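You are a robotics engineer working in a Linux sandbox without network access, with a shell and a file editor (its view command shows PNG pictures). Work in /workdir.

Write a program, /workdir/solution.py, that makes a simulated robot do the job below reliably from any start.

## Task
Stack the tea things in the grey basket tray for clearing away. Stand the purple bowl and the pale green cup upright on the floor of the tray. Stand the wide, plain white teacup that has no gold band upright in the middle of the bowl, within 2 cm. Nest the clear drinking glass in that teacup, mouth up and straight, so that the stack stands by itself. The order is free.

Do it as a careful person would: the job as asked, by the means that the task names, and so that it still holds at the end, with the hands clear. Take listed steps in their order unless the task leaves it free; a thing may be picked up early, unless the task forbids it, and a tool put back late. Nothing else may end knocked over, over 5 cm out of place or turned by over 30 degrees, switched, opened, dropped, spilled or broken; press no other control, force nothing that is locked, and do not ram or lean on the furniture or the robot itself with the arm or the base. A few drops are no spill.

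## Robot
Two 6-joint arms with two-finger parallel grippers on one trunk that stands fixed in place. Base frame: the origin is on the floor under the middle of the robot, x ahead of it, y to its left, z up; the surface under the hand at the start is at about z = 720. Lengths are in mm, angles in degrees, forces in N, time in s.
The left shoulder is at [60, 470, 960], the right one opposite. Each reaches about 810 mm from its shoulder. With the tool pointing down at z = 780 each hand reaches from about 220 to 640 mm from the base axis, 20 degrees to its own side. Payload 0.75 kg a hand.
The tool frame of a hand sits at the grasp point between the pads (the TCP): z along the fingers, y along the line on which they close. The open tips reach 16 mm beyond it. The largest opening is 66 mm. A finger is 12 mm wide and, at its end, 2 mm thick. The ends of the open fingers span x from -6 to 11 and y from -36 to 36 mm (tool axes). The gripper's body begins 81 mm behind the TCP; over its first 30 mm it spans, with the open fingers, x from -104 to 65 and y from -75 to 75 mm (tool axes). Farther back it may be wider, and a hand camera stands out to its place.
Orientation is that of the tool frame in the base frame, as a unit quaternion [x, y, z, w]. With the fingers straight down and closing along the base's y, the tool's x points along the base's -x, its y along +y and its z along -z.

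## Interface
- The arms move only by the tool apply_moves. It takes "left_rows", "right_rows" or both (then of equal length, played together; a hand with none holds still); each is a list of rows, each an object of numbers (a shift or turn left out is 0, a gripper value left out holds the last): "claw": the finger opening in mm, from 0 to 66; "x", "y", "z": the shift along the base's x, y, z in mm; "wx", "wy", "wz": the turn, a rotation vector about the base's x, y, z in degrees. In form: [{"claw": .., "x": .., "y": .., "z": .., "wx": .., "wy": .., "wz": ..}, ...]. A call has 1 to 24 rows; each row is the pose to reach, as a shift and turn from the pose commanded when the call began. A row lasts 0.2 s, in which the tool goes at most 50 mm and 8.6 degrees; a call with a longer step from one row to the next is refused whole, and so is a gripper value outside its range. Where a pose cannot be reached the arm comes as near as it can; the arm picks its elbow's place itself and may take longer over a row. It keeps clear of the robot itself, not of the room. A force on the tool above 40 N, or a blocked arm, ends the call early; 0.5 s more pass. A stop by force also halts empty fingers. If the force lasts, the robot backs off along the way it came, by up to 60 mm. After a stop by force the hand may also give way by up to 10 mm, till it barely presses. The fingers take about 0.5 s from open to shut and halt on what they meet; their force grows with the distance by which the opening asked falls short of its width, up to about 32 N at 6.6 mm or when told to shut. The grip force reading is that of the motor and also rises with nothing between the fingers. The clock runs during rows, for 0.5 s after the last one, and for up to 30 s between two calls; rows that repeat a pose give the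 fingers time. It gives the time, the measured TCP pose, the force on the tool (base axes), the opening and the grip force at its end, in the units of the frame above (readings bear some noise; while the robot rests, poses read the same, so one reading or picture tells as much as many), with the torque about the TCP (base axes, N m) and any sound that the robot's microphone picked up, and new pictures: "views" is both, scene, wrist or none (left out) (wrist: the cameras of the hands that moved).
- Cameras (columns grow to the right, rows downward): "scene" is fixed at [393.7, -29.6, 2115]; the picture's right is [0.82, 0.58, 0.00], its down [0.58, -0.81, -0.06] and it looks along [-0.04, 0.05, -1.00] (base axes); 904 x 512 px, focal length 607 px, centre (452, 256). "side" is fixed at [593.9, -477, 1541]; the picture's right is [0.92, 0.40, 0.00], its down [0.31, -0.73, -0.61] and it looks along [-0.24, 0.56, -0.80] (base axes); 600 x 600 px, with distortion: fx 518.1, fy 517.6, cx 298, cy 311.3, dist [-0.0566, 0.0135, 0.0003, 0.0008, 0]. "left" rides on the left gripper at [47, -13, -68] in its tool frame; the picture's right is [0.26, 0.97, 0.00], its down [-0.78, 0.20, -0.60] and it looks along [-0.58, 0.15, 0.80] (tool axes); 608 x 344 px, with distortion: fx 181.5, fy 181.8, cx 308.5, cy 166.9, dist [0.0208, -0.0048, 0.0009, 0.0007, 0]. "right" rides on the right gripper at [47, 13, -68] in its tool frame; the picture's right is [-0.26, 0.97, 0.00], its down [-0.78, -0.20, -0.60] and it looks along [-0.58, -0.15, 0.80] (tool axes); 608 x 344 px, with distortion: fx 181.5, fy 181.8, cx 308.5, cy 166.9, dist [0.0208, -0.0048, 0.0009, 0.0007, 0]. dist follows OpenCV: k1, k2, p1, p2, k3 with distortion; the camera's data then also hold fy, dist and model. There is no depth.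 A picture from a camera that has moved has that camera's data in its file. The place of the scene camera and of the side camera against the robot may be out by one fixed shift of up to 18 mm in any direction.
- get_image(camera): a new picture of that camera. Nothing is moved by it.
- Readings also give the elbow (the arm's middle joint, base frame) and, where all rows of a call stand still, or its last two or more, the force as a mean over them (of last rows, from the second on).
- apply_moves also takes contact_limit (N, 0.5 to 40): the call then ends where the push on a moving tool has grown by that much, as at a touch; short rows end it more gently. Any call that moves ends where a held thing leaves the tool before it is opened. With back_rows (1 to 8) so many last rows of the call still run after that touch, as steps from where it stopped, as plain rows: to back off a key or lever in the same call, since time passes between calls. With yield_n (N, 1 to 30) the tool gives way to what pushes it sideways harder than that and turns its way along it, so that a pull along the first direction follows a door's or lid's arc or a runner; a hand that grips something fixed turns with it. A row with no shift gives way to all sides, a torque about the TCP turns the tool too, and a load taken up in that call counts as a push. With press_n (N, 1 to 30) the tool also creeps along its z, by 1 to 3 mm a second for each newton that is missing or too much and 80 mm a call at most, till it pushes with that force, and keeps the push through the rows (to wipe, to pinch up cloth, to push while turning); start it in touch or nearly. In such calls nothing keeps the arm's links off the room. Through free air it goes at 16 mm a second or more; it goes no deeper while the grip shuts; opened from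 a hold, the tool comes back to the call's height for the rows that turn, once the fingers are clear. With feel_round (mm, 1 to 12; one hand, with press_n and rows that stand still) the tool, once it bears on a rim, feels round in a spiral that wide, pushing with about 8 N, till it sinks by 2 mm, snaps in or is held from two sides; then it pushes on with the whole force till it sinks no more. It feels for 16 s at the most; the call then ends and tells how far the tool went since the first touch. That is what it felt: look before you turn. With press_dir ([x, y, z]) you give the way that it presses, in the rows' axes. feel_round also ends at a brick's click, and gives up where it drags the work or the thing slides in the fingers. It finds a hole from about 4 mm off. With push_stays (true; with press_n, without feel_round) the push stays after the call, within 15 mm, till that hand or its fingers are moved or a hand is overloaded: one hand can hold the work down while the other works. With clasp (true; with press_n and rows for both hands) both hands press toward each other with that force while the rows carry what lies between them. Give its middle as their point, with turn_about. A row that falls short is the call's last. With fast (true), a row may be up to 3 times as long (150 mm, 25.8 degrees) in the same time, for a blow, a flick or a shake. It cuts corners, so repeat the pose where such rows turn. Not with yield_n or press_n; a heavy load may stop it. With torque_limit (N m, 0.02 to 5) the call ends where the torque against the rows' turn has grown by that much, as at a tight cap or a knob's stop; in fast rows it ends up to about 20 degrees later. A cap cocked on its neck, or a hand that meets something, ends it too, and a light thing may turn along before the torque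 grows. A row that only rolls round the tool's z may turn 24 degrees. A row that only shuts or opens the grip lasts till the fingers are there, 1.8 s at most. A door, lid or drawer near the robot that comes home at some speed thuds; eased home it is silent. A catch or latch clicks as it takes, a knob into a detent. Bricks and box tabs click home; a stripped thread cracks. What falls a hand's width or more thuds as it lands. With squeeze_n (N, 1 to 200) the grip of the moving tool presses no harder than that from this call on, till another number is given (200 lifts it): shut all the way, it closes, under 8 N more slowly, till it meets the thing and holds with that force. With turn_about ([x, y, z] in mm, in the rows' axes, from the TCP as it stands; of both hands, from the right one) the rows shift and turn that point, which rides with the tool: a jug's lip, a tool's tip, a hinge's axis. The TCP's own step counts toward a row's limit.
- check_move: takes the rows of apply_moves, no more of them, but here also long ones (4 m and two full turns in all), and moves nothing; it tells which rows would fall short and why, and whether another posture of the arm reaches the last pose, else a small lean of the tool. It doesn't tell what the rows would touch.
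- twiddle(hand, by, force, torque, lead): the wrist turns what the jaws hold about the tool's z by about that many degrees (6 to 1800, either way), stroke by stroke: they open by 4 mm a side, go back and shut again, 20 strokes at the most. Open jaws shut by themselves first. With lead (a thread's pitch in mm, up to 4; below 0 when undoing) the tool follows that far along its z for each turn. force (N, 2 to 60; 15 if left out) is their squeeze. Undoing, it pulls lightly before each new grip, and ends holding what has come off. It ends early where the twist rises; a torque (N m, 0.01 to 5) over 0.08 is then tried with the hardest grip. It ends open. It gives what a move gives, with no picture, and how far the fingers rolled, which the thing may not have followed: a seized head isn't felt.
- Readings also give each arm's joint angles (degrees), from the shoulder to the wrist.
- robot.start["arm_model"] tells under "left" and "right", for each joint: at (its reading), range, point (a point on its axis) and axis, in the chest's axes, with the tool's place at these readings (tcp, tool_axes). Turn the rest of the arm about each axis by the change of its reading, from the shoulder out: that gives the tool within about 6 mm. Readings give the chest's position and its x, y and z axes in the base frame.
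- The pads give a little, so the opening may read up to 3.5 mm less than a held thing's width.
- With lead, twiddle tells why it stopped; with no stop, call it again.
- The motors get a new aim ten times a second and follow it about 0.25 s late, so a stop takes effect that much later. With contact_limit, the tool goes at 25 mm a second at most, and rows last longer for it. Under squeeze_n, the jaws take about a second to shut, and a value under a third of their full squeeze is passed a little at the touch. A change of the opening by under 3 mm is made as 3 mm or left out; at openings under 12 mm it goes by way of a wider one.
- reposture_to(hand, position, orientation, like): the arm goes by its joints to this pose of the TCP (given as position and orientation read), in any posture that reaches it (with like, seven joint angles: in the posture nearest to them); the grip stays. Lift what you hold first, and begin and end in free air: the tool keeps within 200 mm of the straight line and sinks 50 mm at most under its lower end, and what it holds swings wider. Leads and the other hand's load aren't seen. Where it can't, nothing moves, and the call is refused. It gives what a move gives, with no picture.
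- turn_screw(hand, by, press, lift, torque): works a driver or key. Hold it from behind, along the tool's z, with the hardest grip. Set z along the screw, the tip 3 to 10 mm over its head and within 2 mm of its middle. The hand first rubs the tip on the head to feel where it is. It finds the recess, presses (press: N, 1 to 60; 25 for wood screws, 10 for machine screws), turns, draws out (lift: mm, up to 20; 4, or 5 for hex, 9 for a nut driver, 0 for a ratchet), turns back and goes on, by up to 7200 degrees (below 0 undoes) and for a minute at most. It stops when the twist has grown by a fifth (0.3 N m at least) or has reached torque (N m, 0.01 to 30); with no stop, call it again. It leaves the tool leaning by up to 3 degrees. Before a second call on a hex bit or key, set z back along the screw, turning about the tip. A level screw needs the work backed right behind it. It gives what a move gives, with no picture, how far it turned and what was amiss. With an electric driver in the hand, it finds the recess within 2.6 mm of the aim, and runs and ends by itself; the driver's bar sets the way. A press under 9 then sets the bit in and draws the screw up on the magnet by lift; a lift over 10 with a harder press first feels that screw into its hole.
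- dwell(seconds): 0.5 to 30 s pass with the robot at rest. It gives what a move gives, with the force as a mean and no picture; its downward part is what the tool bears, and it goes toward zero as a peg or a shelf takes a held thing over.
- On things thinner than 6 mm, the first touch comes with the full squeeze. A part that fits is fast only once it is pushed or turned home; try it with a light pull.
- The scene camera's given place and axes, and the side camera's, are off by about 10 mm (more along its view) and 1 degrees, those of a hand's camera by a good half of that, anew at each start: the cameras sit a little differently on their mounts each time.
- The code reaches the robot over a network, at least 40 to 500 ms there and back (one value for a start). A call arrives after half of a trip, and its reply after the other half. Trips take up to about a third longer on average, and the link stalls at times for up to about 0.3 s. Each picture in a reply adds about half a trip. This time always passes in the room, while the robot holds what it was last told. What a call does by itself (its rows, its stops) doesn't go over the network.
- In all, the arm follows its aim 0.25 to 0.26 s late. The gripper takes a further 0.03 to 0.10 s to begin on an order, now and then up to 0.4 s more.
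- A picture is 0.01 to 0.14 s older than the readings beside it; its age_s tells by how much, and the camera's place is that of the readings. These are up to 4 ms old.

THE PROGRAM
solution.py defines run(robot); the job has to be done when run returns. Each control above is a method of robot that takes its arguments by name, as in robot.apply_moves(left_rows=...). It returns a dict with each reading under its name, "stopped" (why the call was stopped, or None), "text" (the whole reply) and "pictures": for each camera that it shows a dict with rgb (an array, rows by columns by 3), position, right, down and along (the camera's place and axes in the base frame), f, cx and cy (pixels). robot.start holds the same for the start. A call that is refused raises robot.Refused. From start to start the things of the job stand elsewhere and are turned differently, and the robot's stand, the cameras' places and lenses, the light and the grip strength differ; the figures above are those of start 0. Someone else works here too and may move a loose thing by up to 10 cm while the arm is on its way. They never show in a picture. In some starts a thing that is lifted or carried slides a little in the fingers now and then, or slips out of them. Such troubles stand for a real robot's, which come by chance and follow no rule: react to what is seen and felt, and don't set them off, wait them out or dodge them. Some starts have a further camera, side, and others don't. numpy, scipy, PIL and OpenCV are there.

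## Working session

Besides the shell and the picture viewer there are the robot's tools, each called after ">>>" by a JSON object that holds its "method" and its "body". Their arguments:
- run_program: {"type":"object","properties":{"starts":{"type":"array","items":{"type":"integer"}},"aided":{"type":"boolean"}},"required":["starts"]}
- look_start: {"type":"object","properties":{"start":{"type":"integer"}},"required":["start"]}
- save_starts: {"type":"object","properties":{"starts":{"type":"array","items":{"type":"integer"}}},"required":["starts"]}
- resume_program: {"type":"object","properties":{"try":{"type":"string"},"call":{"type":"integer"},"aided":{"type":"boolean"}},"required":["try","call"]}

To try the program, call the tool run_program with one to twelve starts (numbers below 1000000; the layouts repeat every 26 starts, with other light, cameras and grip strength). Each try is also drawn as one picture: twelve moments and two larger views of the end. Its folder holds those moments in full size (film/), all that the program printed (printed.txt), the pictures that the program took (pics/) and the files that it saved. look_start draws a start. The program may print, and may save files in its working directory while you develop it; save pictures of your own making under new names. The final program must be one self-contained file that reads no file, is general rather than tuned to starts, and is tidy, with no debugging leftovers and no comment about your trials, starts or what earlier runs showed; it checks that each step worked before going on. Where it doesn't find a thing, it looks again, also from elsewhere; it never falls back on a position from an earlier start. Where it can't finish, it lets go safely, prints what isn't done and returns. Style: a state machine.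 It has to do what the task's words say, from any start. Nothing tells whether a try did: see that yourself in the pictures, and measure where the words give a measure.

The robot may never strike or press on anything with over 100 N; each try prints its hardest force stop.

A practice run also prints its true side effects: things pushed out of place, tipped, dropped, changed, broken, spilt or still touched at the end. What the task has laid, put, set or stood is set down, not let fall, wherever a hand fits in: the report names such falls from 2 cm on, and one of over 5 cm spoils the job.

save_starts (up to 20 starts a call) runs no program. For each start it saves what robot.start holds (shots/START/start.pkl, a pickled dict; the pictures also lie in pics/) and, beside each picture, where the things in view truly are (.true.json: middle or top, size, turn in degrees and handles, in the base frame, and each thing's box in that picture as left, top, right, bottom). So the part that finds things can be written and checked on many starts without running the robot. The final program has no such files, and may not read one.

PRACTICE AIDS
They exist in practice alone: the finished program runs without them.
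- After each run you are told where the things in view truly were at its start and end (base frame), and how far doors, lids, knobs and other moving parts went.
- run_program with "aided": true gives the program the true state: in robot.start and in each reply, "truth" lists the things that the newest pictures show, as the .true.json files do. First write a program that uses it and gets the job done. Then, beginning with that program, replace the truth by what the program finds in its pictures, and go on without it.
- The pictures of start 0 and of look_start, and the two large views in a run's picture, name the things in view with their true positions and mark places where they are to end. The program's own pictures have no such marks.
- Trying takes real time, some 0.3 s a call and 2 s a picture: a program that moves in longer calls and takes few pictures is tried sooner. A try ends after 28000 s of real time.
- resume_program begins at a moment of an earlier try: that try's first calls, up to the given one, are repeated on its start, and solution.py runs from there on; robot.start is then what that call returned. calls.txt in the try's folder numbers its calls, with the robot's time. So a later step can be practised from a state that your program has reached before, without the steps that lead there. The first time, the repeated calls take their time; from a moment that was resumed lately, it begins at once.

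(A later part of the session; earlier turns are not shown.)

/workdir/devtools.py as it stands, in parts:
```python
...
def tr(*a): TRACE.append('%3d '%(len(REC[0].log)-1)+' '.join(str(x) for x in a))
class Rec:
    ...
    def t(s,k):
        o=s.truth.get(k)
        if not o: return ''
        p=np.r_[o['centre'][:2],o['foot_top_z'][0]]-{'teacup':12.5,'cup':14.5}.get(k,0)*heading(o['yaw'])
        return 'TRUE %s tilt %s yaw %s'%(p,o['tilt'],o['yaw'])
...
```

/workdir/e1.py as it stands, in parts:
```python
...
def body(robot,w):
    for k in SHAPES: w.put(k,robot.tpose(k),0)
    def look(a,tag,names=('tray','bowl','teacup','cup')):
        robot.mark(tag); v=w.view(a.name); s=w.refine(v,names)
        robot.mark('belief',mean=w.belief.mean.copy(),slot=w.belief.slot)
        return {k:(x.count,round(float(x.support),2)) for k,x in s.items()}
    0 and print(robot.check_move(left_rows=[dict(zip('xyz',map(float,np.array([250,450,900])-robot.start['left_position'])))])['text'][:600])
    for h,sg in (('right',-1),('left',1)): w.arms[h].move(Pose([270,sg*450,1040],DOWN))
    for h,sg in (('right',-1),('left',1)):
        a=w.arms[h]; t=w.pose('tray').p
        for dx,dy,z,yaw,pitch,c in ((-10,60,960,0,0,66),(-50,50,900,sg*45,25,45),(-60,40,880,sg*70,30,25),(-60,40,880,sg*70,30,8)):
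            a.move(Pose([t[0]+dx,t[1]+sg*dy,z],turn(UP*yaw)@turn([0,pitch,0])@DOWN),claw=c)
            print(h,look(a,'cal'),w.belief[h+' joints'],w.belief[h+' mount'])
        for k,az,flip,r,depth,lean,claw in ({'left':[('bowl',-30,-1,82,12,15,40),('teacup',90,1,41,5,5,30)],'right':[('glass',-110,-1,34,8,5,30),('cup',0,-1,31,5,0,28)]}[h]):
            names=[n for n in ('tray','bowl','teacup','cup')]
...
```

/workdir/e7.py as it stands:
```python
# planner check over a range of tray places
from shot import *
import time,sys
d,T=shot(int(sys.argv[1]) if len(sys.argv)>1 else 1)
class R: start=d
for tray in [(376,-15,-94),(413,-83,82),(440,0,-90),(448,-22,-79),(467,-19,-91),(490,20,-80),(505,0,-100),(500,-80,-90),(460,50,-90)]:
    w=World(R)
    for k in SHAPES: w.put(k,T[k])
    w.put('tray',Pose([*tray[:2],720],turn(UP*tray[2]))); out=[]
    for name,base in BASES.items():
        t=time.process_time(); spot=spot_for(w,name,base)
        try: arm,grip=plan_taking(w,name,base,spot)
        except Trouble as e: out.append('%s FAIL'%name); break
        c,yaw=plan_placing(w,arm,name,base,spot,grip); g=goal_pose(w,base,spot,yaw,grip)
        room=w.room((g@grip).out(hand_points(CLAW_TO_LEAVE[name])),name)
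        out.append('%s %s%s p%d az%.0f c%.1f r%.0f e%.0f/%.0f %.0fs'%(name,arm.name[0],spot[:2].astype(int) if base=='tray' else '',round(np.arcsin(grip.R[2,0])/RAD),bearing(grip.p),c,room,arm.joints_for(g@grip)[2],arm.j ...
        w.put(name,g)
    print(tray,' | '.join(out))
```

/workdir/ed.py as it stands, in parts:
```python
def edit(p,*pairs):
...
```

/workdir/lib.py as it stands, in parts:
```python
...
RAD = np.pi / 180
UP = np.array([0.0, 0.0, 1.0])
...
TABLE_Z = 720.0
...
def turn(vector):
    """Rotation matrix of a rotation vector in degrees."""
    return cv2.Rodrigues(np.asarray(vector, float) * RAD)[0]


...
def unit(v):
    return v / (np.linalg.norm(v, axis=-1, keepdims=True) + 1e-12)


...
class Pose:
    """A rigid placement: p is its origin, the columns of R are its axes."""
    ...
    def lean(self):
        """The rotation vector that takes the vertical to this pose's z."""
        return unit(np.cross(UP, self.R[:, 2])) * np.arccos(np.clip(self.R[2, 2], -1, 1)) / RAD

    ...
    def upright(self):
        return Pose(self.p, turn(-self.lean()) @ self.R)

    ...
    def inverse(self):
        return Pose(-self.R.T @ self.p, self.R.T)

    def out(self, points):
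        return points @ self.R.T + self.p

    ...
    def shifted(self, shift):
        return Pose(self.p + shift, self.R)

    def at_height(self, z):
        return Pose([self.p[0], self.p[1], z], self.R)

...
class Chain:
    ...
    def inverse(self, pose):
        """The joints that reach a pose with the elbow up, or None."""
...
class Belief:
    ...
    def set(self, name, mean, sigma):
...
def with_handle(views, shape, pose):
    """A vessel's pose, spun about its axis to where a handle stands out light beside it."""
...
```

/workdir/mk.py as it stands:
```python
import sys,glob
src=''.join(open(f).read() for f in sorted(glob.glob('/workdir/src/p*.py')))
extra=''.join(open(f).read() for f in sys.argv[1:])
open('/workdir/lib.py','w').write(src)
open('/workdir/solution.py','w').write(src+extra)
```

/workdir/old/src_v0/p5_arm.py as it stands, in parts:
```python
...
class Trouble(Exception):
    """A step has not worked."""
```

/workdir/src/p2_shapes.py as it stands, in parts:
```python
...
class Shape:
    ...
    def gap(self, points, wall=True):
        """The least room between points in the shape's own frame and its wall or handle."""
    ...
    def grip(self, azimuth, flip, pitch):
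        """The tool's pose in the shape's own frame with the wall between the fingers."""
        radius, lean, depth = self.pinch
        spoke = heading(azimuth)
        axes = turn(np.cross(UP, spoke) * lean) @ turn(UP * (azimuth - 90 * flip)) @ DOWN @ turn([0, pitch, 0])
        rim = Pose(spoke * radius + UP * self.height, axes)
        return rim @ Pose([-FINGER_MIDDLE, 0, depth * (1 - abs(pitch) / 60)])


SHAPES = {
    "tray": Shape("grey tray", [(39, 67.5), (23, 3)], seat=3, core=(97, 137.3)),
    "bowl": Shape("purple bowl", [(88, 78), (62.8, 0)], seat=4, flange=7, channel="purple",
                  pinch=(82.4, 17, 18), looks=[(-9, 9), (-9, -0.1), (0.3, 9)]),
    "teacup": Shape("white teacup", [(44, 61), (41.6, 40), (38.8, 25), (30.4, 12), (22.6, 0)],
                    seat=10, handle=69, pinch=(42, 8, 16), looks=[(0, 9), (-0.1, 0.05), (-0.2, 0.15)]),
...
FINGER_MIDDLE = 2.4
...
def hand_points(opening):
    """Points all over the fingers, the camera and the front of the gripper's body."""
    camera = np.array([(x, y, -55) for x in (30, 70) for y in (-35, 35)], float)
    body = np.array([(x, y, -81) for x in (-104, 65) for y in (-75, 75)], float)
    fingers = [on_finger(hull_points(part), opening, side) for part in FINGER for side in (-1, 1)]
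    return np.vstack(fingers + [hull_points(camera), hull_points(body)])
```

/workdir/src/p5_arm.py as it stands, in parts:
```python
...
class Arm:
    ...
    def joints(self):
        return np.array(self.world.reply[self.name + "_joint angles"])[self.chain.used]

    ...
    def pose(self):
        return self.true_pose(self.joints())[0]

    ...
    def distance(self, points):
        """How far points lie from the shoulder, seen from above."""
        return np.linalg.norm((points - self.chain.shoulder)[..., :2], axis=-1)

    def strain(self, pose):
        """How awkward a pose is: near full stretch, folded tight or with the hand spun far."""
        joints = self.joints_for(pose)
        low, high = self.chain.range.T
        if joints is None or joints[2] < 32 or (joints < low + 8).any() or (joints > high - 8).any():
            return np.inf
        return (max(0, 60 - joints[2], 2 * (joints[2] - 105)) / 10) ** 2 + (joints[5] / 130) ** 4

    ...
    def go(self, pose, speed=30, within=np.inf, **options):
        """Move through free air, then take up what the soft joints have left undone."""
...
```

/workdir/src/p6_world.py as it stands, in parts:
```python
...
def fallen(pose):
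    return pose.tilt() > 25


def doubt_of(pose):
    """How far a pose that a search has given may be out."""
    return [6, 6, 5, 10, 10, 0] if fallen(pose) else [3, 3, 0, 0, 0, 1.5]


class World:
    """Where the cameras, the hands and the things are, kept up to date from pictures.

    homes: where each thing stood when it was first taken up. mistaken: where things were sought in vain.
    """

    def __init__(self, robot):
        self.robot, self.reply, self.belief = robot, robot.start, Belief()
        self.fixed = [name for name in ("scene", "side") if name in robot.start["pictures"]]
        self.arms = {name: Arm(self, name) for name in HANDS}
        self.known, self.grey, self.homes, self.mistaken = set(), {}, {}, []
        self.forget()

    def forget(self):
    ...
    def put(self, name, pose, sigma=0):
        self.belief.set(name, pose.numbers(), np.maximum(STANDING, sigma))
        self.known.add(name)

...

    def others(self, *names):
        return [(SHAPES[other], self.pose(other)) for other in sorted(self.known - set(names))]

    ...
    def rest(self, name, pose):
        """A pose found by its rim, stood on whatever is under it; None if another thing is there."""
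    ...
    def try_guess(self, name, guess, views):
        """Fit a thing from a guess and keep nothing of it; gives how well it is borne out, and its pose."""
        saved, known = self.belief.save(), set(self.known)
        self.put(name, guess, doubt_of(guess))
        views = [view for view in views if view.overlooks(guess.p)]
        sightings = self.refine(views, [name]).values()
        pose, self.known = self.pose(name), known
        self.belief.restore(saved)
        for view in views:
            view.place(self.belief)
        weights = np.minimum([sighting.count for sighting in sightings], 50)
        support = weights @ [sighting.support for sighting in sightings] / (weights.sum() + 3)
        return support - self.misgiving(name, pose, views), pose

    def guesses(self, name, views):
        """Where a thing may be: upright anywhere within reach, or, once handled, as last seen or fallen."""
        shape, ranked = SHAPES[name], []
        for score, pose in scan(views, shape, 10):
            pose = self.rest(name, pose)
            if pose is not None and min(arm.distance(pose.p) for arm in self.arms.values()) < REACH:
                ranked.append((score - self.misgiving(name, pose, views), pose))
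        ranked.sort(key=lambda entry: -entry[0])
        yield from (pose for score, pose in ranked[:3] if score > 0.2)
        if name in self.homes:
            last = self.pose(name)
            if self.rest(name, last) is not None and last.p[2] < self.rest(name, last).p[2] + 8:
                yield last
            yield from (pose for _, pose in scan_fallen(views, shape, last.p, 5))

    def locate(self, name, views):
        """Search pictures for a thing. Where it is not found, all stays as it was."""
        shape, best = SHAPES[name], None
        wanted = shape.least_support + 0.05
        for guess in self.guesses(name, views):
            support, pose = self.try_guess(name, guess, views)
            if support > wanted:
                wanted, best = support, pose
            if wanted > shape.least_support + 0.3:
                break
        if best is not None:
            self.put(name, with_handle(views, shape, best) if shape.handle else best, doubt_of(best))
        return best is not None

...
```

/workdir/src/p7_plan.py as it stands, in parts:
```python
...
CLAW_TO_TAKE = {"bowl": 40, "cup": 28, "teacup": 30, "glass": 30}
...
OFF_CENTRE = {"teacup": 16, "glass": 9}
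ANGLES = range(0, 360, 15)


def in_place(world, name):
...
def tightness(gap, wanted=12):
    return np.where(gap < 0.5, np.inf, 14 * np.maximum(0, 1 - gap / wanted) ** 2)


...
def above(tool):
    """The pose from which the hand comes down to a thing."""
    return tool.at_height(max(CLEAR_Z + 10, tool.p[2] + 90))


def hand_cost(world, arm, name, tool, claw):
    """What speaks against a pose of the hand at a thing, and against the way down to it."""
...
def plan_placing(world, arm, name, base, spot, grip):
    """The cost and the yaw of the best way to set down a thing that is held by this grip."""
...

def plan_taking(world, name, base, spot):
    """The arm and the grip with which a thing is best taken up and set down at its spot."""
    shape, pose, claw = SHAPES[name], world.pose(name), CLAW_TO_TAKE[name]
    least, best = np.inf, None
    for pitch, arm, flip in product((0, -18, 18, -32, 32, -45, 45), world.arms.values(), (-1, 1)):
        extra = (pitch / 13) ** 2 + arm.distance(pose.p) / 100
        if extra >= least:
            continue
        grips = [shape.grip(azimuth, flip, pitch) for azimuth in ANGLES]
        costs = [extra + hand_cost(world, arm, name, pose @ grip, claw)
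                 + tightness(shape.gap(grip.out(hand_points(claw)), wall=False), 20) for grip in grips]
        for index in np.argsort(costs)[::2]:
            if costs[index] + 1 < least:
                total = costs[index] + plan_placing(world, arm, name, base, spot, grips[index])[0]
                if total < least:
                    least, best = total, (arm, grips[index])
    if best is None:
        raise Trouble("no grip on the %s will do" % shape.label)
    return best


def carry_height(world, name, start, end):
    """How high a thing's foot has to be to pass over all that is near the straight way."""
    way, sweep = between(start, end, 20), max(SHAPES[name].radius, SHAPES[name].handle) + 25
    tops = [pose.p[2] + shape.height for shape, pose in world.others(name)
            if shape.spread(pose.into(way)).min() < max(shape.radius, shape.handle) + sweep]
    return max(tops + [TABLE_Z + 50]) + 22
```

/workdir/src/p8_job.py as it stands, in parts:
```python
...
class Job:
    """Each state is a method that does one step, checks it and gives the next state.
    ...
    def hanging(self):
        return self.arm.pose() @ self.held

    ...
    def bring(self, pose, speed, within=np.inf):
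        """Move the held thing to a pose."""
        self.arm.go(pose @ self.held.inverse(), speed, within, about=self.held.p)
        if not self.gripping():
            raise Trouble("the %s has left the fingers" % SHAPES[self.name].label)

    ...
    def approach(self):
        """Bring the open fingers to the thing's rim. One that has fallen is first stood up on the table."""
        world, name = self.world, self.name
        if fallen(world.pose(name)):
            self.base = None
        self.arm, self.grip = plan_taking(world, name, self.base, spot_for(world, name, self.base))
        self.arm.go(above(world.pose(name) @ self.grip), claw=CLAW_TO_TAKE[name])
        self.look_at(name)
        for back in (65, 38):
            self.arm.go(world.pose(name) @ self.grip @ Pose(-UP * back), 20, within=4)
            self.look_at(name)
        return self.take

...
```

```bash
cd /workdir && cat > x1.py <<'EOF'
from ed import edit
edit('src/p2_shapes.py',
('''        rim = Pose(spoke * radius + UP * self.height, axes)
        return rim @ Pose([-FINGER_MIDDLE, 0, depth * (1 - abs(pitch) / 60)])
''','''        down_wall = -(UP + spoke * np.tan(lean * RAD)) * depth * max(0.35, 1 - abs(pitch) / 32)
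        return Pose(spoke * radius + UP * self.height + down_wall, axes) @ Pose([-FINGER_MIDDLE, 0, 0])
'''))
edit('src/p5_arm.py',('2 * (joints[2] - 105)','2 * (joints[2] - 113)'))
edit('src/p6_world.py',
(('def doubt_of(','class World'),''),
('''    def others(self, *names):''','''    def put_found(self, name, pose):
        """Take a pose that a search has given; a thing that has been handled may have come to lean."""
        if fallen(pose):
            self.put(name, pose, [6, 6, 5, 10, 10, 0])
        else:
            self.put(name, pose, [4, 4, 2, 5, 5, 0] if name in self.homes else [3, 3, 0, 0, 0, 1.5])

    def others(self, *names):'''),
('self.put(name, guess, doubt_of(guess))','self.put_found(name, guess)'),
('''self.put(name, with_handle(views, shape, best) if shape.handle else best, doubt_of(best))''','''self.put_found(name, with_handle(views, shape, best) if shape.handle else best)'''),
('/ (weights.sum() + 3)','/ max(weights.sum() + 3, 28)'),
('''            last = self.pose(name)
            if self.rest(name, last) is not None and last.p[2] < self.rest(name, last).p[2] + 8:
                yield last
''','''            last = self.pose(name)
            stood = self.rest(name, last)
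            if stood is not None and last.p[2] < stood.p[2] + 8:
                yield last
'''),
('''    homes: where each thing stood when it was first taken up. mistaken: where things were sought in vain.
''','''    homes: where each thing stood when it was first taken up. mistaken: where things were sought in vain.
    tried: where the fingers have set out to take a thing.
'''),
('self.known, self.grey, self.homes, self.mistaken = set(), {}, {}, []','self.known, self.grey, self.homes, self.mistaken, self.tried = set(), {}, {}, [], []'),
)
edit('src/p7_plan.py',
(('def plan_taking(','def carry_height('),'''def taking_cost(world, arm, name, grip):
    """What speaks against a grip on a thing as it stands, such as having been tried there before."""
    tool, claw = world.pose(name) @ grip, CLAW_TO_TAKE[name]
    tries = sum(np.linalg.norm(tool.p - place) < 25 for place in world.tried)
    handle_gap = SHAPES[name].gap(grip.out(hand_points(claw)), wall=False)
    return hand_cost(world, arm, name, tool, claw) + tightness(handle_gap, 20) + 3 * tries


def plan_taking(world, name, base, spot):
    """The arm and the grip with which a thing is best taken up and set down at its spot."""
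    least, best = np.inf, None
    for pitch, arm, flip in product(PITCHES, world.arms.values(), (-1, 1)):
        extra = abs(pitch) / 7 + arm.distance(world.pose(name).p) / 100
        if extra + 1 >= least:
            continue
        grips = [SHAPES[name].grip(azimuth, flip, pitch) for azimuth in ANGLES]
        costs = [extra + taking_cost(world, arm, name, grip) for grip in grips]
        for index in np.argsort(costs)[::2]:
            if costs[index] + 1 < least:
                total = costs[index] + plan_placing(world, arm, name, base, spot, grips[index])[0]
                if total < least:
                    least, best = total, (arm, grips[index])
    if best is None:
        raise Trouble("no grip on the %s will do" % SHAPES[name].label)
    return best


'''),
('ANGLES = range(0, 360, 15)\n','ANGLES = range(0, 360, 15)\nPITCHES = (0, -10, 10, -20, 20, -32, 32, -45, 45)\n'),
)
edit('src/p8_job.py',
('''        self.arm.go(above(world.pose(name) @ self.grip), claw''','''        world.tried.append(world.pose(name).out(self.grip.p))
        self.arm.go(above(world.pose(name) @ self.grip), claw'''))
EOF
python3 x1.py && python3 mk.py devtools.py && python3 e7.py && python3 e7.py 4 | cut -c1-230
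cat > stage.py <<'EOF'


# ---- practice only: stage a fallen thing by letting go of it
import glob as _glob
_plan={}
exec(open('/workdir/stageplan.py').read())
def _start_of(robot):
    key=tuple(np.round(robot.start['left_position'],0))
    return _KEYS.get(key)
_done=[False]
def _drop(job,when):
    case=_plan.get(_start_of(job.robot))
    if not case or _done[0] or case[0]!=job.name or case[1]!=when: return
    _done[0]=True; name,_,height,tilt,way=case[:5]
    h=job.hanging().upright()
    if when=='lift': h=h.at_height(TABLE_Z+height); job.bring(h,14)
    if len(case)>5: h=h.shifted(np.array(case[5],float)); job.bring(h,14)
    tool=h@job.held.inverse(); spoke=unit((h.p-tool.p)*[1,1,0]); axis=turn(UP*way)@np.cross(UP,spoke)
    if tilt: job.arm.go(Pose(tool.p,turn(axis*tilt)@tool.R),14)
    job.world.put(name,job.hanging())
    job.arm.grip(30); job.arm.grip(0); tr('STAGED',case,REC[0].t(name))
    raise Trouble('staged drop')
_lift,_carry=Job.lift,Job.carry
def lift(s):
    r=_lift(s); _drop(s,'lift'); return r
def carry(s):
    r=_carry(s); _drop(s,'carry'); return r
Job.lift,Job.carry=lift,carry
EOF
cat > mkkeys.py <<'EOF'
import glob,pickle,numpy as np
K={}
for d in glob.glob('/workdir/runs/01[2-9]_start*')+glob.glob('/workdir/runs/02*_start*'):
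    try: s=pickle.load(open(d+'/log.pkl','rb'))[0][2]
    except Exception: continue
    K[tuple(float(x) for x in np.round(s['left_position'],0))]=int(d.split('start')[-1])
open('keys.txt','w').write(repr(K)); print(sorted(K.values()))
EOF
python3 mkkeys.py
```

```text
(376, -15, -94) bowl l[-12 -60] p0 az-32 c0.5 r20 e74/69 1s | cup r[60 78] p0 az176 c1.0 r14 e72/65 1s | teacup l p0 az-57 c4.6 r5 e77/71 8s | glass r p0 az79 c0.5 r16 e67/59 0s
(413, -83, 82) bowl l[24 66] p0 az-32 c1.9 r11 e92/87 1s | cup r[-54 -66] p-10 az-79 c0.3 r20 e85/79 2s | teacup l p0 az-57 c4.9 r5 e63/56 6s | glass r p0 az79 c0.2 r16 e66/58 0s
(440, 0, -90) bowl l[  0 -66] p0 az-32 c0.6 r20 e72/66 1s | cup r[60 72] p10 az-154 c2.6 r16 e55/47 3s | teacup l p0 az-57 c4.6 r5 e68/61 7s | glass r p0 az79 c0.9 r16 e63/55 0s
(448, -22, -79) bowl l[-24 -66] p0 az-32 c0.6 r14 e68/62 1s | cup r[60 54] p10 az-139 c1.9 r20 e56/48 2s | teacup l p0 az-57 c4.6 r5 e63/55 6s | glass r p0 az79 c0.8 r16 e65/57 0s
(467, -19, -91) bowl l[-18 -66] p0 az-32 c1.2 r9 e64/58 1s | cup r[60 60] p10 az-154 c2.4 r19 e55/46 2s | teacup l p0 az-57 c4.7 r5 e62/55 7s | glass r p0 az79 c1.3 r16 e62/54 1s
(490, 20, -80) bowl l[  6 -78] p0 az-32 c0.7 r20 e74/68 1s | cup r[72 42] p-32 az139 c2.3 r9 e55/50 4s | teacup l p0 az-57 c4.8 r5 e65/57 6s | glass r p0 az79 c1.5 r16 e59/50 1s
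(505, 0, -100) bowl l[ 12 -72] p0 az-32 c0.7 r20 e68/62 1s | cup r[66 60] p20 az-109 c2.1 r12 e55/48 3s | teacup l p0 az-57 c5.0 r5 e60/53 6s | glass r p0 az79 c2.2 r16 e56/46 1s
(500, -80, -90) bowl l[-42 -72] p19 az167 c1.5 r9 e75/71 4s | cup r[60 36] p0 az79 c1.3 r14 e61/53 2s | teacup l p10 az-87 c5.1 r6 e55/47 6s | glass r p0 az79 c0.9 r16 e65/57 0s
(460, 50, -90) bowl l[ 24 -72] p0 az-32 c0.5 r20 e74/69 1s | cup r[72 60] p-32 az139 c1.1 r13 e58/54 3s | teacup l p10 az-87 c3.8 r6 e70/64 7s | glass r p0 az79 c2.0 r16 e56/47 1s
(376, -15, -94) bowl l[-12 -60] p0 az163 c0.6 r20 e74/69 1s | cup r[60 78] p0 az161 c1.1 r14 e72/65 1s | teacup l p0 az-72 c5.4 r5 e78/72 8s | glass r p0 az109 c0.8 r16 e66/58 1s
(413, -83, 82) bowl l[24 66] p0 az163 c2.0 r11 e92/87 1s | cup r[-54 -66] p0 az124 c0.7 r20 e62/54 1s | teacup l p10 az-87 c4.1 r6 e62/55 5s | glass r p0 az109 c0.5 r16 e65/58 0s
(440, 0, -90) bowl l[  0 -66] p0 az163 c0.7 r20 e72/66 1s | cup r[60 72] p10 az-154 c2.6 r16 e55/47 3s | teacup l p10 az-87 c3.8 r6 e71/64 6s | glass r p0 az94 c1.1 r16 e63/54 1s
(448, -22, -79) bowl l[-24 -66] p0 az163 c0.7 r14 e68/62 1s | cup r[60 54] p0 az161 c3.3 r13 e51/41 2s | teacup l p10 az-87 c3.8 r6 e66/59 6s | glass r p0 az146 c1.1 r16 e64/56 1s
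(467, -19, -91) bowl l[-18 -66] p0 az163 c1.3 r9 e64/58 1s | cup r[60 60] p10 az-154 c2.3 r19 e55/46 2s | teacup l p10 az-87 c3.9 r6 e65/59 5s | glass r p0 az146 c1.5 r16 e62/54 1s
(490, 20, -80) bowl l[  6 -78] p0 az163 c0.8 r20 e74/68 1s | cup r[72 42] p-32 az139 c2.4 r9 e55/50 4s | teacup l p10 az-87 c3.9 r6 e63/56 6s | glass r p0 az94 c1.8 r16 e58/50 1s
(505, 0, -100) bowl l[ 12 -72] p0 az163 c0.8 r20 e68/62 1s | cup r[66 60] p20 az-109 c2.1 r12 e55/47 3s | teacup l p10 az-87 c4.1 r6 e64/58 5s | glass r p0 az94 c2.4 r16 e56/46 2s
(500, -80, -90) bowl l[-42 -72] p19 az32 c1.6 r9 e75/71 4s | cup r[60 36] p0 az176 c1.2 r19 e62/54 1s | teacup l p10 az-87 c5.1 r6 e55/47 5s | glass r p0 az146 c1.2 r16 e63/55 1s
(460, 50, -90) bowl l[ 24 -72] p0 az163 c0.6 r20 e75/69 1s | cup r[72 60] p-32 az139 c1.1 r13 e58/54 4s | teacup l p-10 az-138 c12.6 r1 e87/82 7s | glass r p0 az146 c2.1 r16 e58/49 1s
[1, 2, 3, 4, 5, 6, 7, 8, 26, 27, 28, 29, 30, 31, 32, 33, 34, 35, 36, 37, 38, 52, 53, 54, 55, 56, 57, 58, 59, 60, 61, 62]
```

```bash
cd /workdir && (echo "_KEYS=$(cat keys.txt)"; cat <<'EOF'
_plan={26:('teacup','lift',70,30,0),27:('teacup','lift',70,45,60),28:('cup','lift',70,45,0),29:('glass','lift',70,35,0),30:('teacup','carry',0,25,0),31:('bowl','lift',70,30,0)}
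EOF
) > stageplan.py && python3 - <<'EOF'
s=open('/workdir/stage.py').read().replace("exec(open('/workdir/stageplan.py').read())","#PLAN")
open('/workdir/stage_t.py','w').write(s)
EOF
cat > mks.sh <<'EOF'
python3 - <<'PY'
s=open('/workdir/stage_t.py').read().replace('#PLAN',open('/workdir/stageplan.py').read())
open('/workdir/stage.py','w').write(s)
PY
python3 mk.py devtools.py stage.py "$@"
EOF
sh mks.sh && python3 -c "import solution"
```

```text
(no output)
```

>>> {"method": "run_program", "body": {"starts": [26,27,28,29,30,31], "aided": true}}

```text
start 26: the program ran to its end; ended at 325 s after 156 calls; force stops 0; side effects: none; picture: runs/018_start26/film.png
truly, at the start (base frame, mm): purple plastic bowl middle [323.0, 320.0, 760.0], turned -24.0 degrees; grey basket tray top [441.0, -38.0, 723.0], turned -91.0 degrees; gold-banded cup middle [435.0, -304.0, 755.0], turned -90.0 degrees; teacup middle [520.0, 178.0, 751.0], turned -90.0 degrees; purple tub top [323.0, 320.0, 724.0], turned -24.0 degrees; drinking glass middle [320.0, -290.0, 774.0], turned -90.0 degrees; teacup top [520.0, 190.0, 727.0], turned -90.0 degrees; grey basket tray middle [441.0, -38.0, 754.0], turned -91.0 degrees; paper napkin middle [627.0, 353.0, 725.0], its own corners [[582.0, 407.0, 724.0], [599.0, 290.0, 725.0], [672.0, 300.0, 725.0], [656.0, 417.0, 725.0]], 100% lying open; paper napkin middle [630.0, 357.0, 724.0], its own corners [[587.0, 411.0, 724.0], [599.0, 294.0, 724.0], [673.0, 302.0, 724.0], [661.0, 419.0, 724.0]], 100% lying open; paper napkin middle [636.0, 349.0, 724.0], its own corners [[600.0, 408.0, 724.0], [599.0, 290.0, 724.0], [673.0, 290.0, 724.0], [673.0, 408.0, 724.0]], 100% lying open; small paper scrap middle [654.0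, -73.0, 721.0], its own corners [[649.0, -62.0, 721.0], [649.0, -84.0, 721.0], [659.0, -84.0, 721.0], [659.0, -62.0, 720.0]], 100% lying open
truly, at the end (base frame, mm): purple plastic bowl middle [385.0, -23.0, 763.0], turned 80.0 degrees; grey basket tray top [442.0, -46.0, 723.0], turned -92.0 degrees; gold-banded cup middle [526.0, -105.0, 758.0], turned 11.0 degrees; teacup middle [532.0, 189.0, 751.0], turned 21.0 degrees; purple tub top [385.0, -23.0, 727.0], turned 80.0 degrees; drinking glass middle [320.0, -290.0, 774.0], turned -90.0 degrees; teacup top [521.0, 185.0, 727.0], turned 21.0 degrees; pink tea box lid middle [520.0, -455.0, 765.0], turned 25.0 degrees; left zip lip middle [231.0, -645.0, 723.0], turned -86.0 degrees; pink tea box middle [520.0, -455.0, 743.0], turned 25.0 degrees; clear zip bag middle [298.0, -700.0, 727.0]; middle zip lip middle [235.0, -705.0, 723.0], turned -86.0 degrees; pink sugar box lid middle [565.0, -550.0, 765.0], turned 28.0 degrees; pink sugar box middle [565.0, -550.0, 743.0], turned 28.0 degrees; right zip lip middle [239.0, -764.0, 723.0], turned -86.0 degrees
truly, parts that move: bag clip catch turns from 0 (shut) to 35 (open) degrees: -0 at the start, -0 to -0 on the way, -0 at the end; bag clip arm turns from 0 (shut) to 70 (open) degrees: 0 at the start, 0 to 0 on the way, 0 at the end
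lift: staged drop
approach: no grip on the purple bowl will do
approach: no grip on the purple bowl will do
approach: no grip on the purple bowl will do
approach: no grip on the purple bowl will do
approach: no grip on the purple bowl will do
approach: no grip on the purple bowl will do
Not done: the purple bowl does not stand in the grey tray.
Not done: the white teacup does not stand in the purple bowl.
Not done: the drinking glass does not stand in the white teacup.

start 27: the program ran to its end; ended at 370 s after 180 calls; force stops 0; side effects: none; picture: runs/018_start27/film.png
truly, at the start (base frame, mm): purple plastic bowl middle [329.0, 299.0, 760.0], turned 62.0 degrees; grey basket tray top [440.0, 0.0, 723.0], turned -90.0 degrees; gold-banded cup middle [435.0, -254.0, 755.0], turned -90.0 degrees; teacup middle [520.0, 228.0, 751.0], turned -90.0 degrees; purple tub top [329.0, 299.0, 724.0], turned 62.0 degrees; drinking glass middle [320.0, -240.0, 774.0], turned -90.0 degrees; teacup top [520.0, 240.0, 727.0], turned -90.0 degrees; grey basket tray middle [440.0, 0.0, 754.0], turned -90.0 degrees; pink tea box lid middle [520.0, -405.0, 765.0], turned 25.0 degrees; small paper scrap middle [654.0, -23.0, 721.0], its own corners [[649.0, -12.0, 721.0], [649.0, -34.0, 721.0], [659.0, -34.0, 721.0], [659.0, -12.0, 720.0]], 100% lying open; pink tea box middle [520.0, -405.0, 743.0], turned 25.0 degrees; black napkin holder middle [675.0, -335.0, 757.0], turned -140.0 degrees; gold-banded cup middle [750.0, -214.0, 755.0], turned -90.0 degrees; pink sugar box lid middle [565.0, -500.0, 765.0], turned 28.0 degrees
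truly, at the end (base frame, mm): purple plastic bowl middle [374.0, 2.0, 763.0], turned 93.0 degrees; grey basket tray top [440.0, -1.0, 723.0], turned -90.0 degrees; gold-banded cup middle [518.0, -50.0, 758.0], turned 32.0 degrees; teacup middle [371.0, 7.0, 758.0], turned 137.0 degrees; purple tub top [374.0, 2.0, 727.0], turned 93.0 degrees; drinking glass middle [380.0, -1.0, 793.0], turned -166.0 degrees; teacup top [380.0, -1.0, 734.0], turned 137.0 degrees; left zip lip middle [231.0, -595.0, 723.0], turned -86.0 degrees; pink tea box lid middle [520.0, -405.0, 765.0], turned 25.0 degrees; clear zip bag middle [298.0, -650.0, 727.0]; middle zip lip middle [235.0, -655.0, 723.0], turned -86.0 degrees; pink tea box middle [520.0, -405.0, 743.0], turned 25.0 degrees; pink sugar box lid middle [565.0, -500.0, 765.0], turned 28.0 degrees; bag clip catch middle [505.0, -572.0, 725.0], turned to -0.0 degrees (shut 0.0, open 35.0); bag clip arm middle [482.0, -614.0, 725.0], turned to 0.0 degrees (shut 0.0, open 70.0); right zip lip middle [239.0, -714.0, 723.0], turned -86.0 degrees
truly, parts that move: bag clip catch turns from 0 (shut) to 35 (open) degrees: -0 at the start, -0 to -0 on the way, -0 at the end; bag clip arm turns from 0 (shut) to 70 (open) degrees: 0 at the start, 0 to 0 on the way, 0 at the end
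lift: staged drop

start 28: the program ran to its end; ended at 471 s after 213 calls; force stops 0; side effects: none; picture: runs/018_start28/film.png
truly, at the start (base frame, mm): purple plastic bowl middle [325.0, 306.0, 760.0], turned -28.0 degrees; grey basket tray top [440.0, 0.0, 723.0], turned -90.0 degrees; gold-banded cup middle [435.0, -254.0, 755.0], turned -90.0 degrees; teacup middle [520.0, 228.0, 751.0], turned -90.0 degrees; purple tub top [325.0, 306.0, 724.0], turned -28.0 degrees; drinking glass middle [320.0, -240.0, 774.0], turned -90.0 degrees; teacup top [520.0, 240.0, 727.0], turned -90.0 degrees; grey basket tray middle [440.0, 0.0, 754.0], turned -90.0 degrees
truly, at the end (base frame, mm): purple plastic bowl middle [375.0, 6.0, 763.0], turned 1.0 degrees; grey basket tray top [440.0, 4.0, 723.0], turned -90.0 degrees; gold-banded cup middle [524.0, -55.0, 758.0], turned -11.0 degrees; teacup middle [374.0, -4.0, 758.0], turned -131.0 degrees; purple tub top [375.0, 6.0, 727.0], turned 1.0 degrees; drinking glass middle [382.0, 5.0, 793.0], turned 16.0 degrees; teacup top [382.0, 5.0, 734.0], turned -131.0 degrees; left zip lip middle [231.0, -595.0, 723.0], turned -86.0 degrees; pink tea box lid middle [520.0, -405.0, 765.0], turned 25.0 degrees; clear zip bag middle [298.0, -650.0, 727.0]; middle zip lip middle [235.0, -655.0, 723.0], turned -86.0 degrees; pink tea box middle [520.0, -405.0, 743.0], turned 25.0 degrees; pink sugar box lid middle [565.0, -500.0, 765.0], turned 28.0 degrees; bag clip catch middle [505.0, -572.0, 725.0], turned to -0.0 degrees (shut 0.0, open 35.0); bag clip arm middle [482.0, -614.0, 725.0], turned to 0.0 degrees (shut 0.0, open 70.0); right zip lip middle [239.0, -714.0, 723.0], turned -86.0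 degrees
truly, parts that move: bag clip catch turns from 0 (shut) to 35 (open) degrees: -0 at the start, -0 to -0 on the way, -0 at the end; bag clip arm turns from 0 (shut) to 70 (open) degrees: 0 at the start, 0 to 0 on the way, 0 at the end
lift: staged drop
approach: the white teacup is not where it was
take: the drinking glass is not where it was

start 29: the program ran to its end; ended at 383 s after 187 calls; force stops 0; side effects: none; picture: runs/018_start29/film.png
truly, at the start (base frame, mm): purple plastic bowl middle [340.0, 277.0, 760.0], turned -121.0 degrees; grey basket tray top [376.0, -15.0, 723.0], turned -94.0 degrees; gold-banded cup middle [435.0, -254.0, 755.0], turned -90.0 degrees; teacup middle [520.0, 228.0, 751.0], turned -90.0 degrees; purple tub top [340.0, 277.0, 724.0], turned -121.0 degrees; drinking glass middle [320.0, -240.0, 774.0], turned -90.0 degrees; teacup top [520.0, 240.0, 727.0], turned -90.0 degrees; grey basket tray middle [376.0, -15.0, 754.0], turned -94.0 degrees; small paper scrap middle [654.0, -23.0, 721.0], its own corners [[649.0, -12.0, 721.0], [649.0, -34.0, 721.0], [659.0, -34.0, 721.0], [659.0, -12.0, 720.0]], 100% lying open; pink tea box lid middle [520.0, -405.0, 765.0], turned 25.0 degrees
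truly, at the end (base frame, mm): purple plastic bowl middle [312.0, 0.0, 763.0], turned -121.0 degrees; grey basket tray top [376.0, -15.0, 723.0], turned -94.0 degrees; gold-banded cup middle [429.0, -80.0, 758.0], turned -167.0 degrees; teacup middle [311.0, -11.0, 758.0], turned -125.0 degrees; purple tub top [312.0, 0.0, 727.0], turned -121.0 degrees; drinking glass middle [319.0, -1.0, 793.0], turned -54.0 degrees; teacup top [318.0, -1.0, 734.0], turned -125.0 degrees; left zip lip middle [231.0, -595.0, 723.0], turned -86.0 degrees; clear zip bag middle [298.0, -650.0, 727.0]; pink tea box lid middle [520.0, -405.0, 765.0], turned 25.0 degrees; middle zip lip middle [235.0, -655.0, 723.0], turned -86.0 degrees; pink tea box middle [520.0, -405.0, 743.0], turned 25.0 degrees; pink sugar box lid middle [565.0, -500.0, 765.0], turned 28.0 degrees; bag clip catch middle [505.0, -572.0, 725.0], turned to -0.0 degrees (shut 0.0, open 35.0); right zip lip middle [239.0, -714.0, 723.0], turned -86.0 degrees; bag clip arm middle [482.0, -613.0, 725.0], turned to 0.0 degrees (shut 0.0, open 70.0)
truly, parts that move: bag clip catch turns from 0 (shut) to 35 (open) degrees: -0 at the start, -0 to -0 on the way, -0 at the end; bag clip arm turns from 0 (shut) to 70 (open) degrees: 0 at the start, 0 to 0 on the way, 0 at the end
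approach: the pale green cup is not where it was
lift: staged drop

start 30: the program ran to its end; ended at 339 s after 163 calls; force stops 0; side effects: none; picture: runs/018_start30/film.png
truly, at the start (base frame, mm): purple plastic bowl middle [314.0, 345.0, 760.0], turned -143.0 degrees; grey basket tray top [413.0, -83.0, 723.0], turned 82.0 degrees; gold-banded cup middle [435.0, -304.0, 755.0], turned -90.0 degrees; teacup middle [520.0, 178.0, 751.0], turned -90.0 degrees; purple tub top [314.0, 345.0, 724.0], turned -143.0 degrees; drinking glass middle [320.0, -290.0, 774.0], turned -90.0 degrees; teacup top [520.0, 190.0, 727.0], turned -90.0 degrees; grey basket tray middle [413.0, -83.0, 754.0], turned 82.0 degrees; paper napkin middle [627.0, 353.0, 725.0], its own corners [[582.0, 407.0, 724.0], [599.0, 290.0, 725.0], [672.0, 300.0, 725.0], [656.0, 417.0, 725.0]], 100% lying open; paper napkin middle [630.0, 357.0, 724.0], its own corners [[587.0, 411.0, 724.0], [599.0, 294.0, 724.0], [673.0, 302.0, 724.0], [661.0, 419.0, 724.0]], 100% lying open; paper napkin middle [636.0, 349.0, 724.0], its own corners [[600.0, 408.0, 724.0], [599.0, 290.0, 724.0], [673.0, 290.0, 724.0], [673.0, 408.0, 724.0]], 100% lying open; small paper scrap middle [654.0, -73.0, 721.0], its own corners [[649.0, -62.0, 721.0], [649.0, -84.0, 721.0], [659.0, -84.0, 721.0], [659.0, -62.0, 720.0]], 100% lying open
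truly, at the end (base frame, mm): purple plastic bowl middle [357.0, -58.0, 763.0], turned -52.0 degrees; grey basket tray top [413.0, -83.0, 723.0], turned 82.0 degrees; gold-banded cup middle [501.0, -153.0, 758.0], turned -56.0 degrees; teacup middle [353.0, -70.0, 758.0], turned -149.0 degrees; purple tub top [357.0, -58.0, 727.0], turned -52.0 degrees; drinking glass middle [364.0, -64.0, 793.0], turned -105.0 degrees; teacup top [363.0, -64.0, 734.0], turned -149.0 degrees; pink tea box lid middle [520.0, -455.0, 765.0], turned 25.0 degrees; left zip lip middle [231.0, -645.0, 723.0], turned -86.0 degrees; pink tea box middle [520.0, -455.0, 743.0], turned 25.0 degrees; clear zip bag middle [298.0, -700.0, 727.0]; middle zip lip middle [235.0, -705.0, 723.0], turned -86.0 degrees; pink sugar box lid middle [565.0, -550.0, 765.0], turned 28.0 degrees; pink sugar box middle [565.0, -550.0, 743.0], turned 28.0 degrees; right zip lip middle [239.0, -764.0, 723.0], turned -86.0 degrees
truly, parts that move: bag clip catch turns from 0 (shut) to 35 (open) degrees: -0 at the start, -0 to -0 on the way, -0 at the end; bag clip arm turns from 0 (shut) to 70 (open) degrees: 0 at the start, 0 to 0 on the way, 0 at the end
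carry: a pose is out of the left arm's reach

start 31: the program ran to its end; ended at 577 s after 232 calls; force stops 0; side effects: basket tray was pushed out of place; picture: runs/018_start31/film.png
truly, at the start (base frame, mm): purple plastic bowl middle [324.0, 354.0, 760.0], turned 135.0 degrees; grey basket tray top [448.0, -22.0, 723.0], turned -79.0 degrees; gold-banded cup middle [435.0, -254.0, 755.0], turned -90.0 degrees; teacup middle [520.0, 228.0, 751.0], turned -90.0 degrees; purple tub top [324.0, 354.0, 724.0], turned 135.0 degrees; drinking glass middle [320.0, -240.0, 774.0], turned -90.0 degrees; teacup top [520.0, 240.0, 727.0], turned -90.0 degrees; grey basket tray middle [448.0, -22.0, 754.0], turned -79.0 degrees; small paper scrap middle [654.0, -23.0, 721.0], its own corners [[649.0, -12.0, 721.0], [649.0, -34.0, 721.0], [659.0, -34.0, 721.0], [659.0, -12.0, 720.0]], 100% lying open; pink tea box lid middle [520.0, -405.0, 765.0], turned 25.0 degrees; pink tea box middle [520.0, -405.0, 743.0], turned 25.0 degrees
truly, at the end (base frame, mm): purple plastic bowl middle [440.0, -159.0, 763.0], turned 180.0 degrees; grey basket tray top [514.0, -166.0, 723.0], turned -66.0 degrees; gold-banded cup middle [484.0, -367.0, 758.0], turned -116.0 degrees; teacup middle [520.0, 228.0, 751.0], turned -90.0 degrees; purple tub top [440.0, -159.0, 727.0], turned 180.0 degrees; drinking glass middle [320.0, -241.0, 774.0], turned -91.0 degrees; teacup top [520.0, 240.0, 727.0], turned -90.0 degrees; left zip lip middle [231.0, -595.0, 723.0], turned -86.0 degrees; clear zip bag middle [298.0, -650.0, 727.0]; pink tea box lid middle [527.0, -419.0, 765.0], turned 27.0 degrees; middle zip lip middle [235.0, -655.0, 723.0], turned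 -86.0 degrees; pink tea box middle [527.0, -419.0, 743.0], turned 27.0 degrees; pink sugar box lid middle [565.0, -500.0, 765.0], turned 28.0 degrees; bag clip arm middle [482.0, -613.0, 725.0], turned to 0.0 degrees (shut 0.0, open 70.0); right zip lip middle [239.0, -714.0, 723.0], turned -86.0 degrees; yellow bag clip middle [483.0, -619.0, 725.0], turned 62.0 degrees
truly, parts that move: bag clip catch turns from 0 (shut) to 35 (open) degrees: -0 at the start, -0 to -0 on the way, -0 at the end; bag clip arm turns from 0 (shut) to 70 (open) degrees: 0 at the start, 0 to 0 on the way, 0 at the end; kettle lid turns from 0 (shut) to 82 (open) degrees: -0 at the start, -0 to -0 on the way, -0 at the end
lift: staged drop
carry: the grey tray is not where it was
carry: there is no way to set the purple bowl down
approach: the pale green cup is not where it was
approach: the pale green cup is not where it was
seek: the pale green cup is nowhere to be seen
seek: the pale green cup is nowhere to be seen
approach: no grip on the white teacup will do
approach: no grip on the white teacup will do
approach: no grip on the white teacup will do
approach: no grip on the white teacup will do
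approach: no grip on the white teacup will do
approach: no grip on the white teacup will do
approach: no grip on the white teacup will do
Not done: the pale green cup does not stand in the grey tray.
Not done: the white teacup does not stand in the purple bowl.
Not done: the drinking glass does not stand in the white teacup.
```

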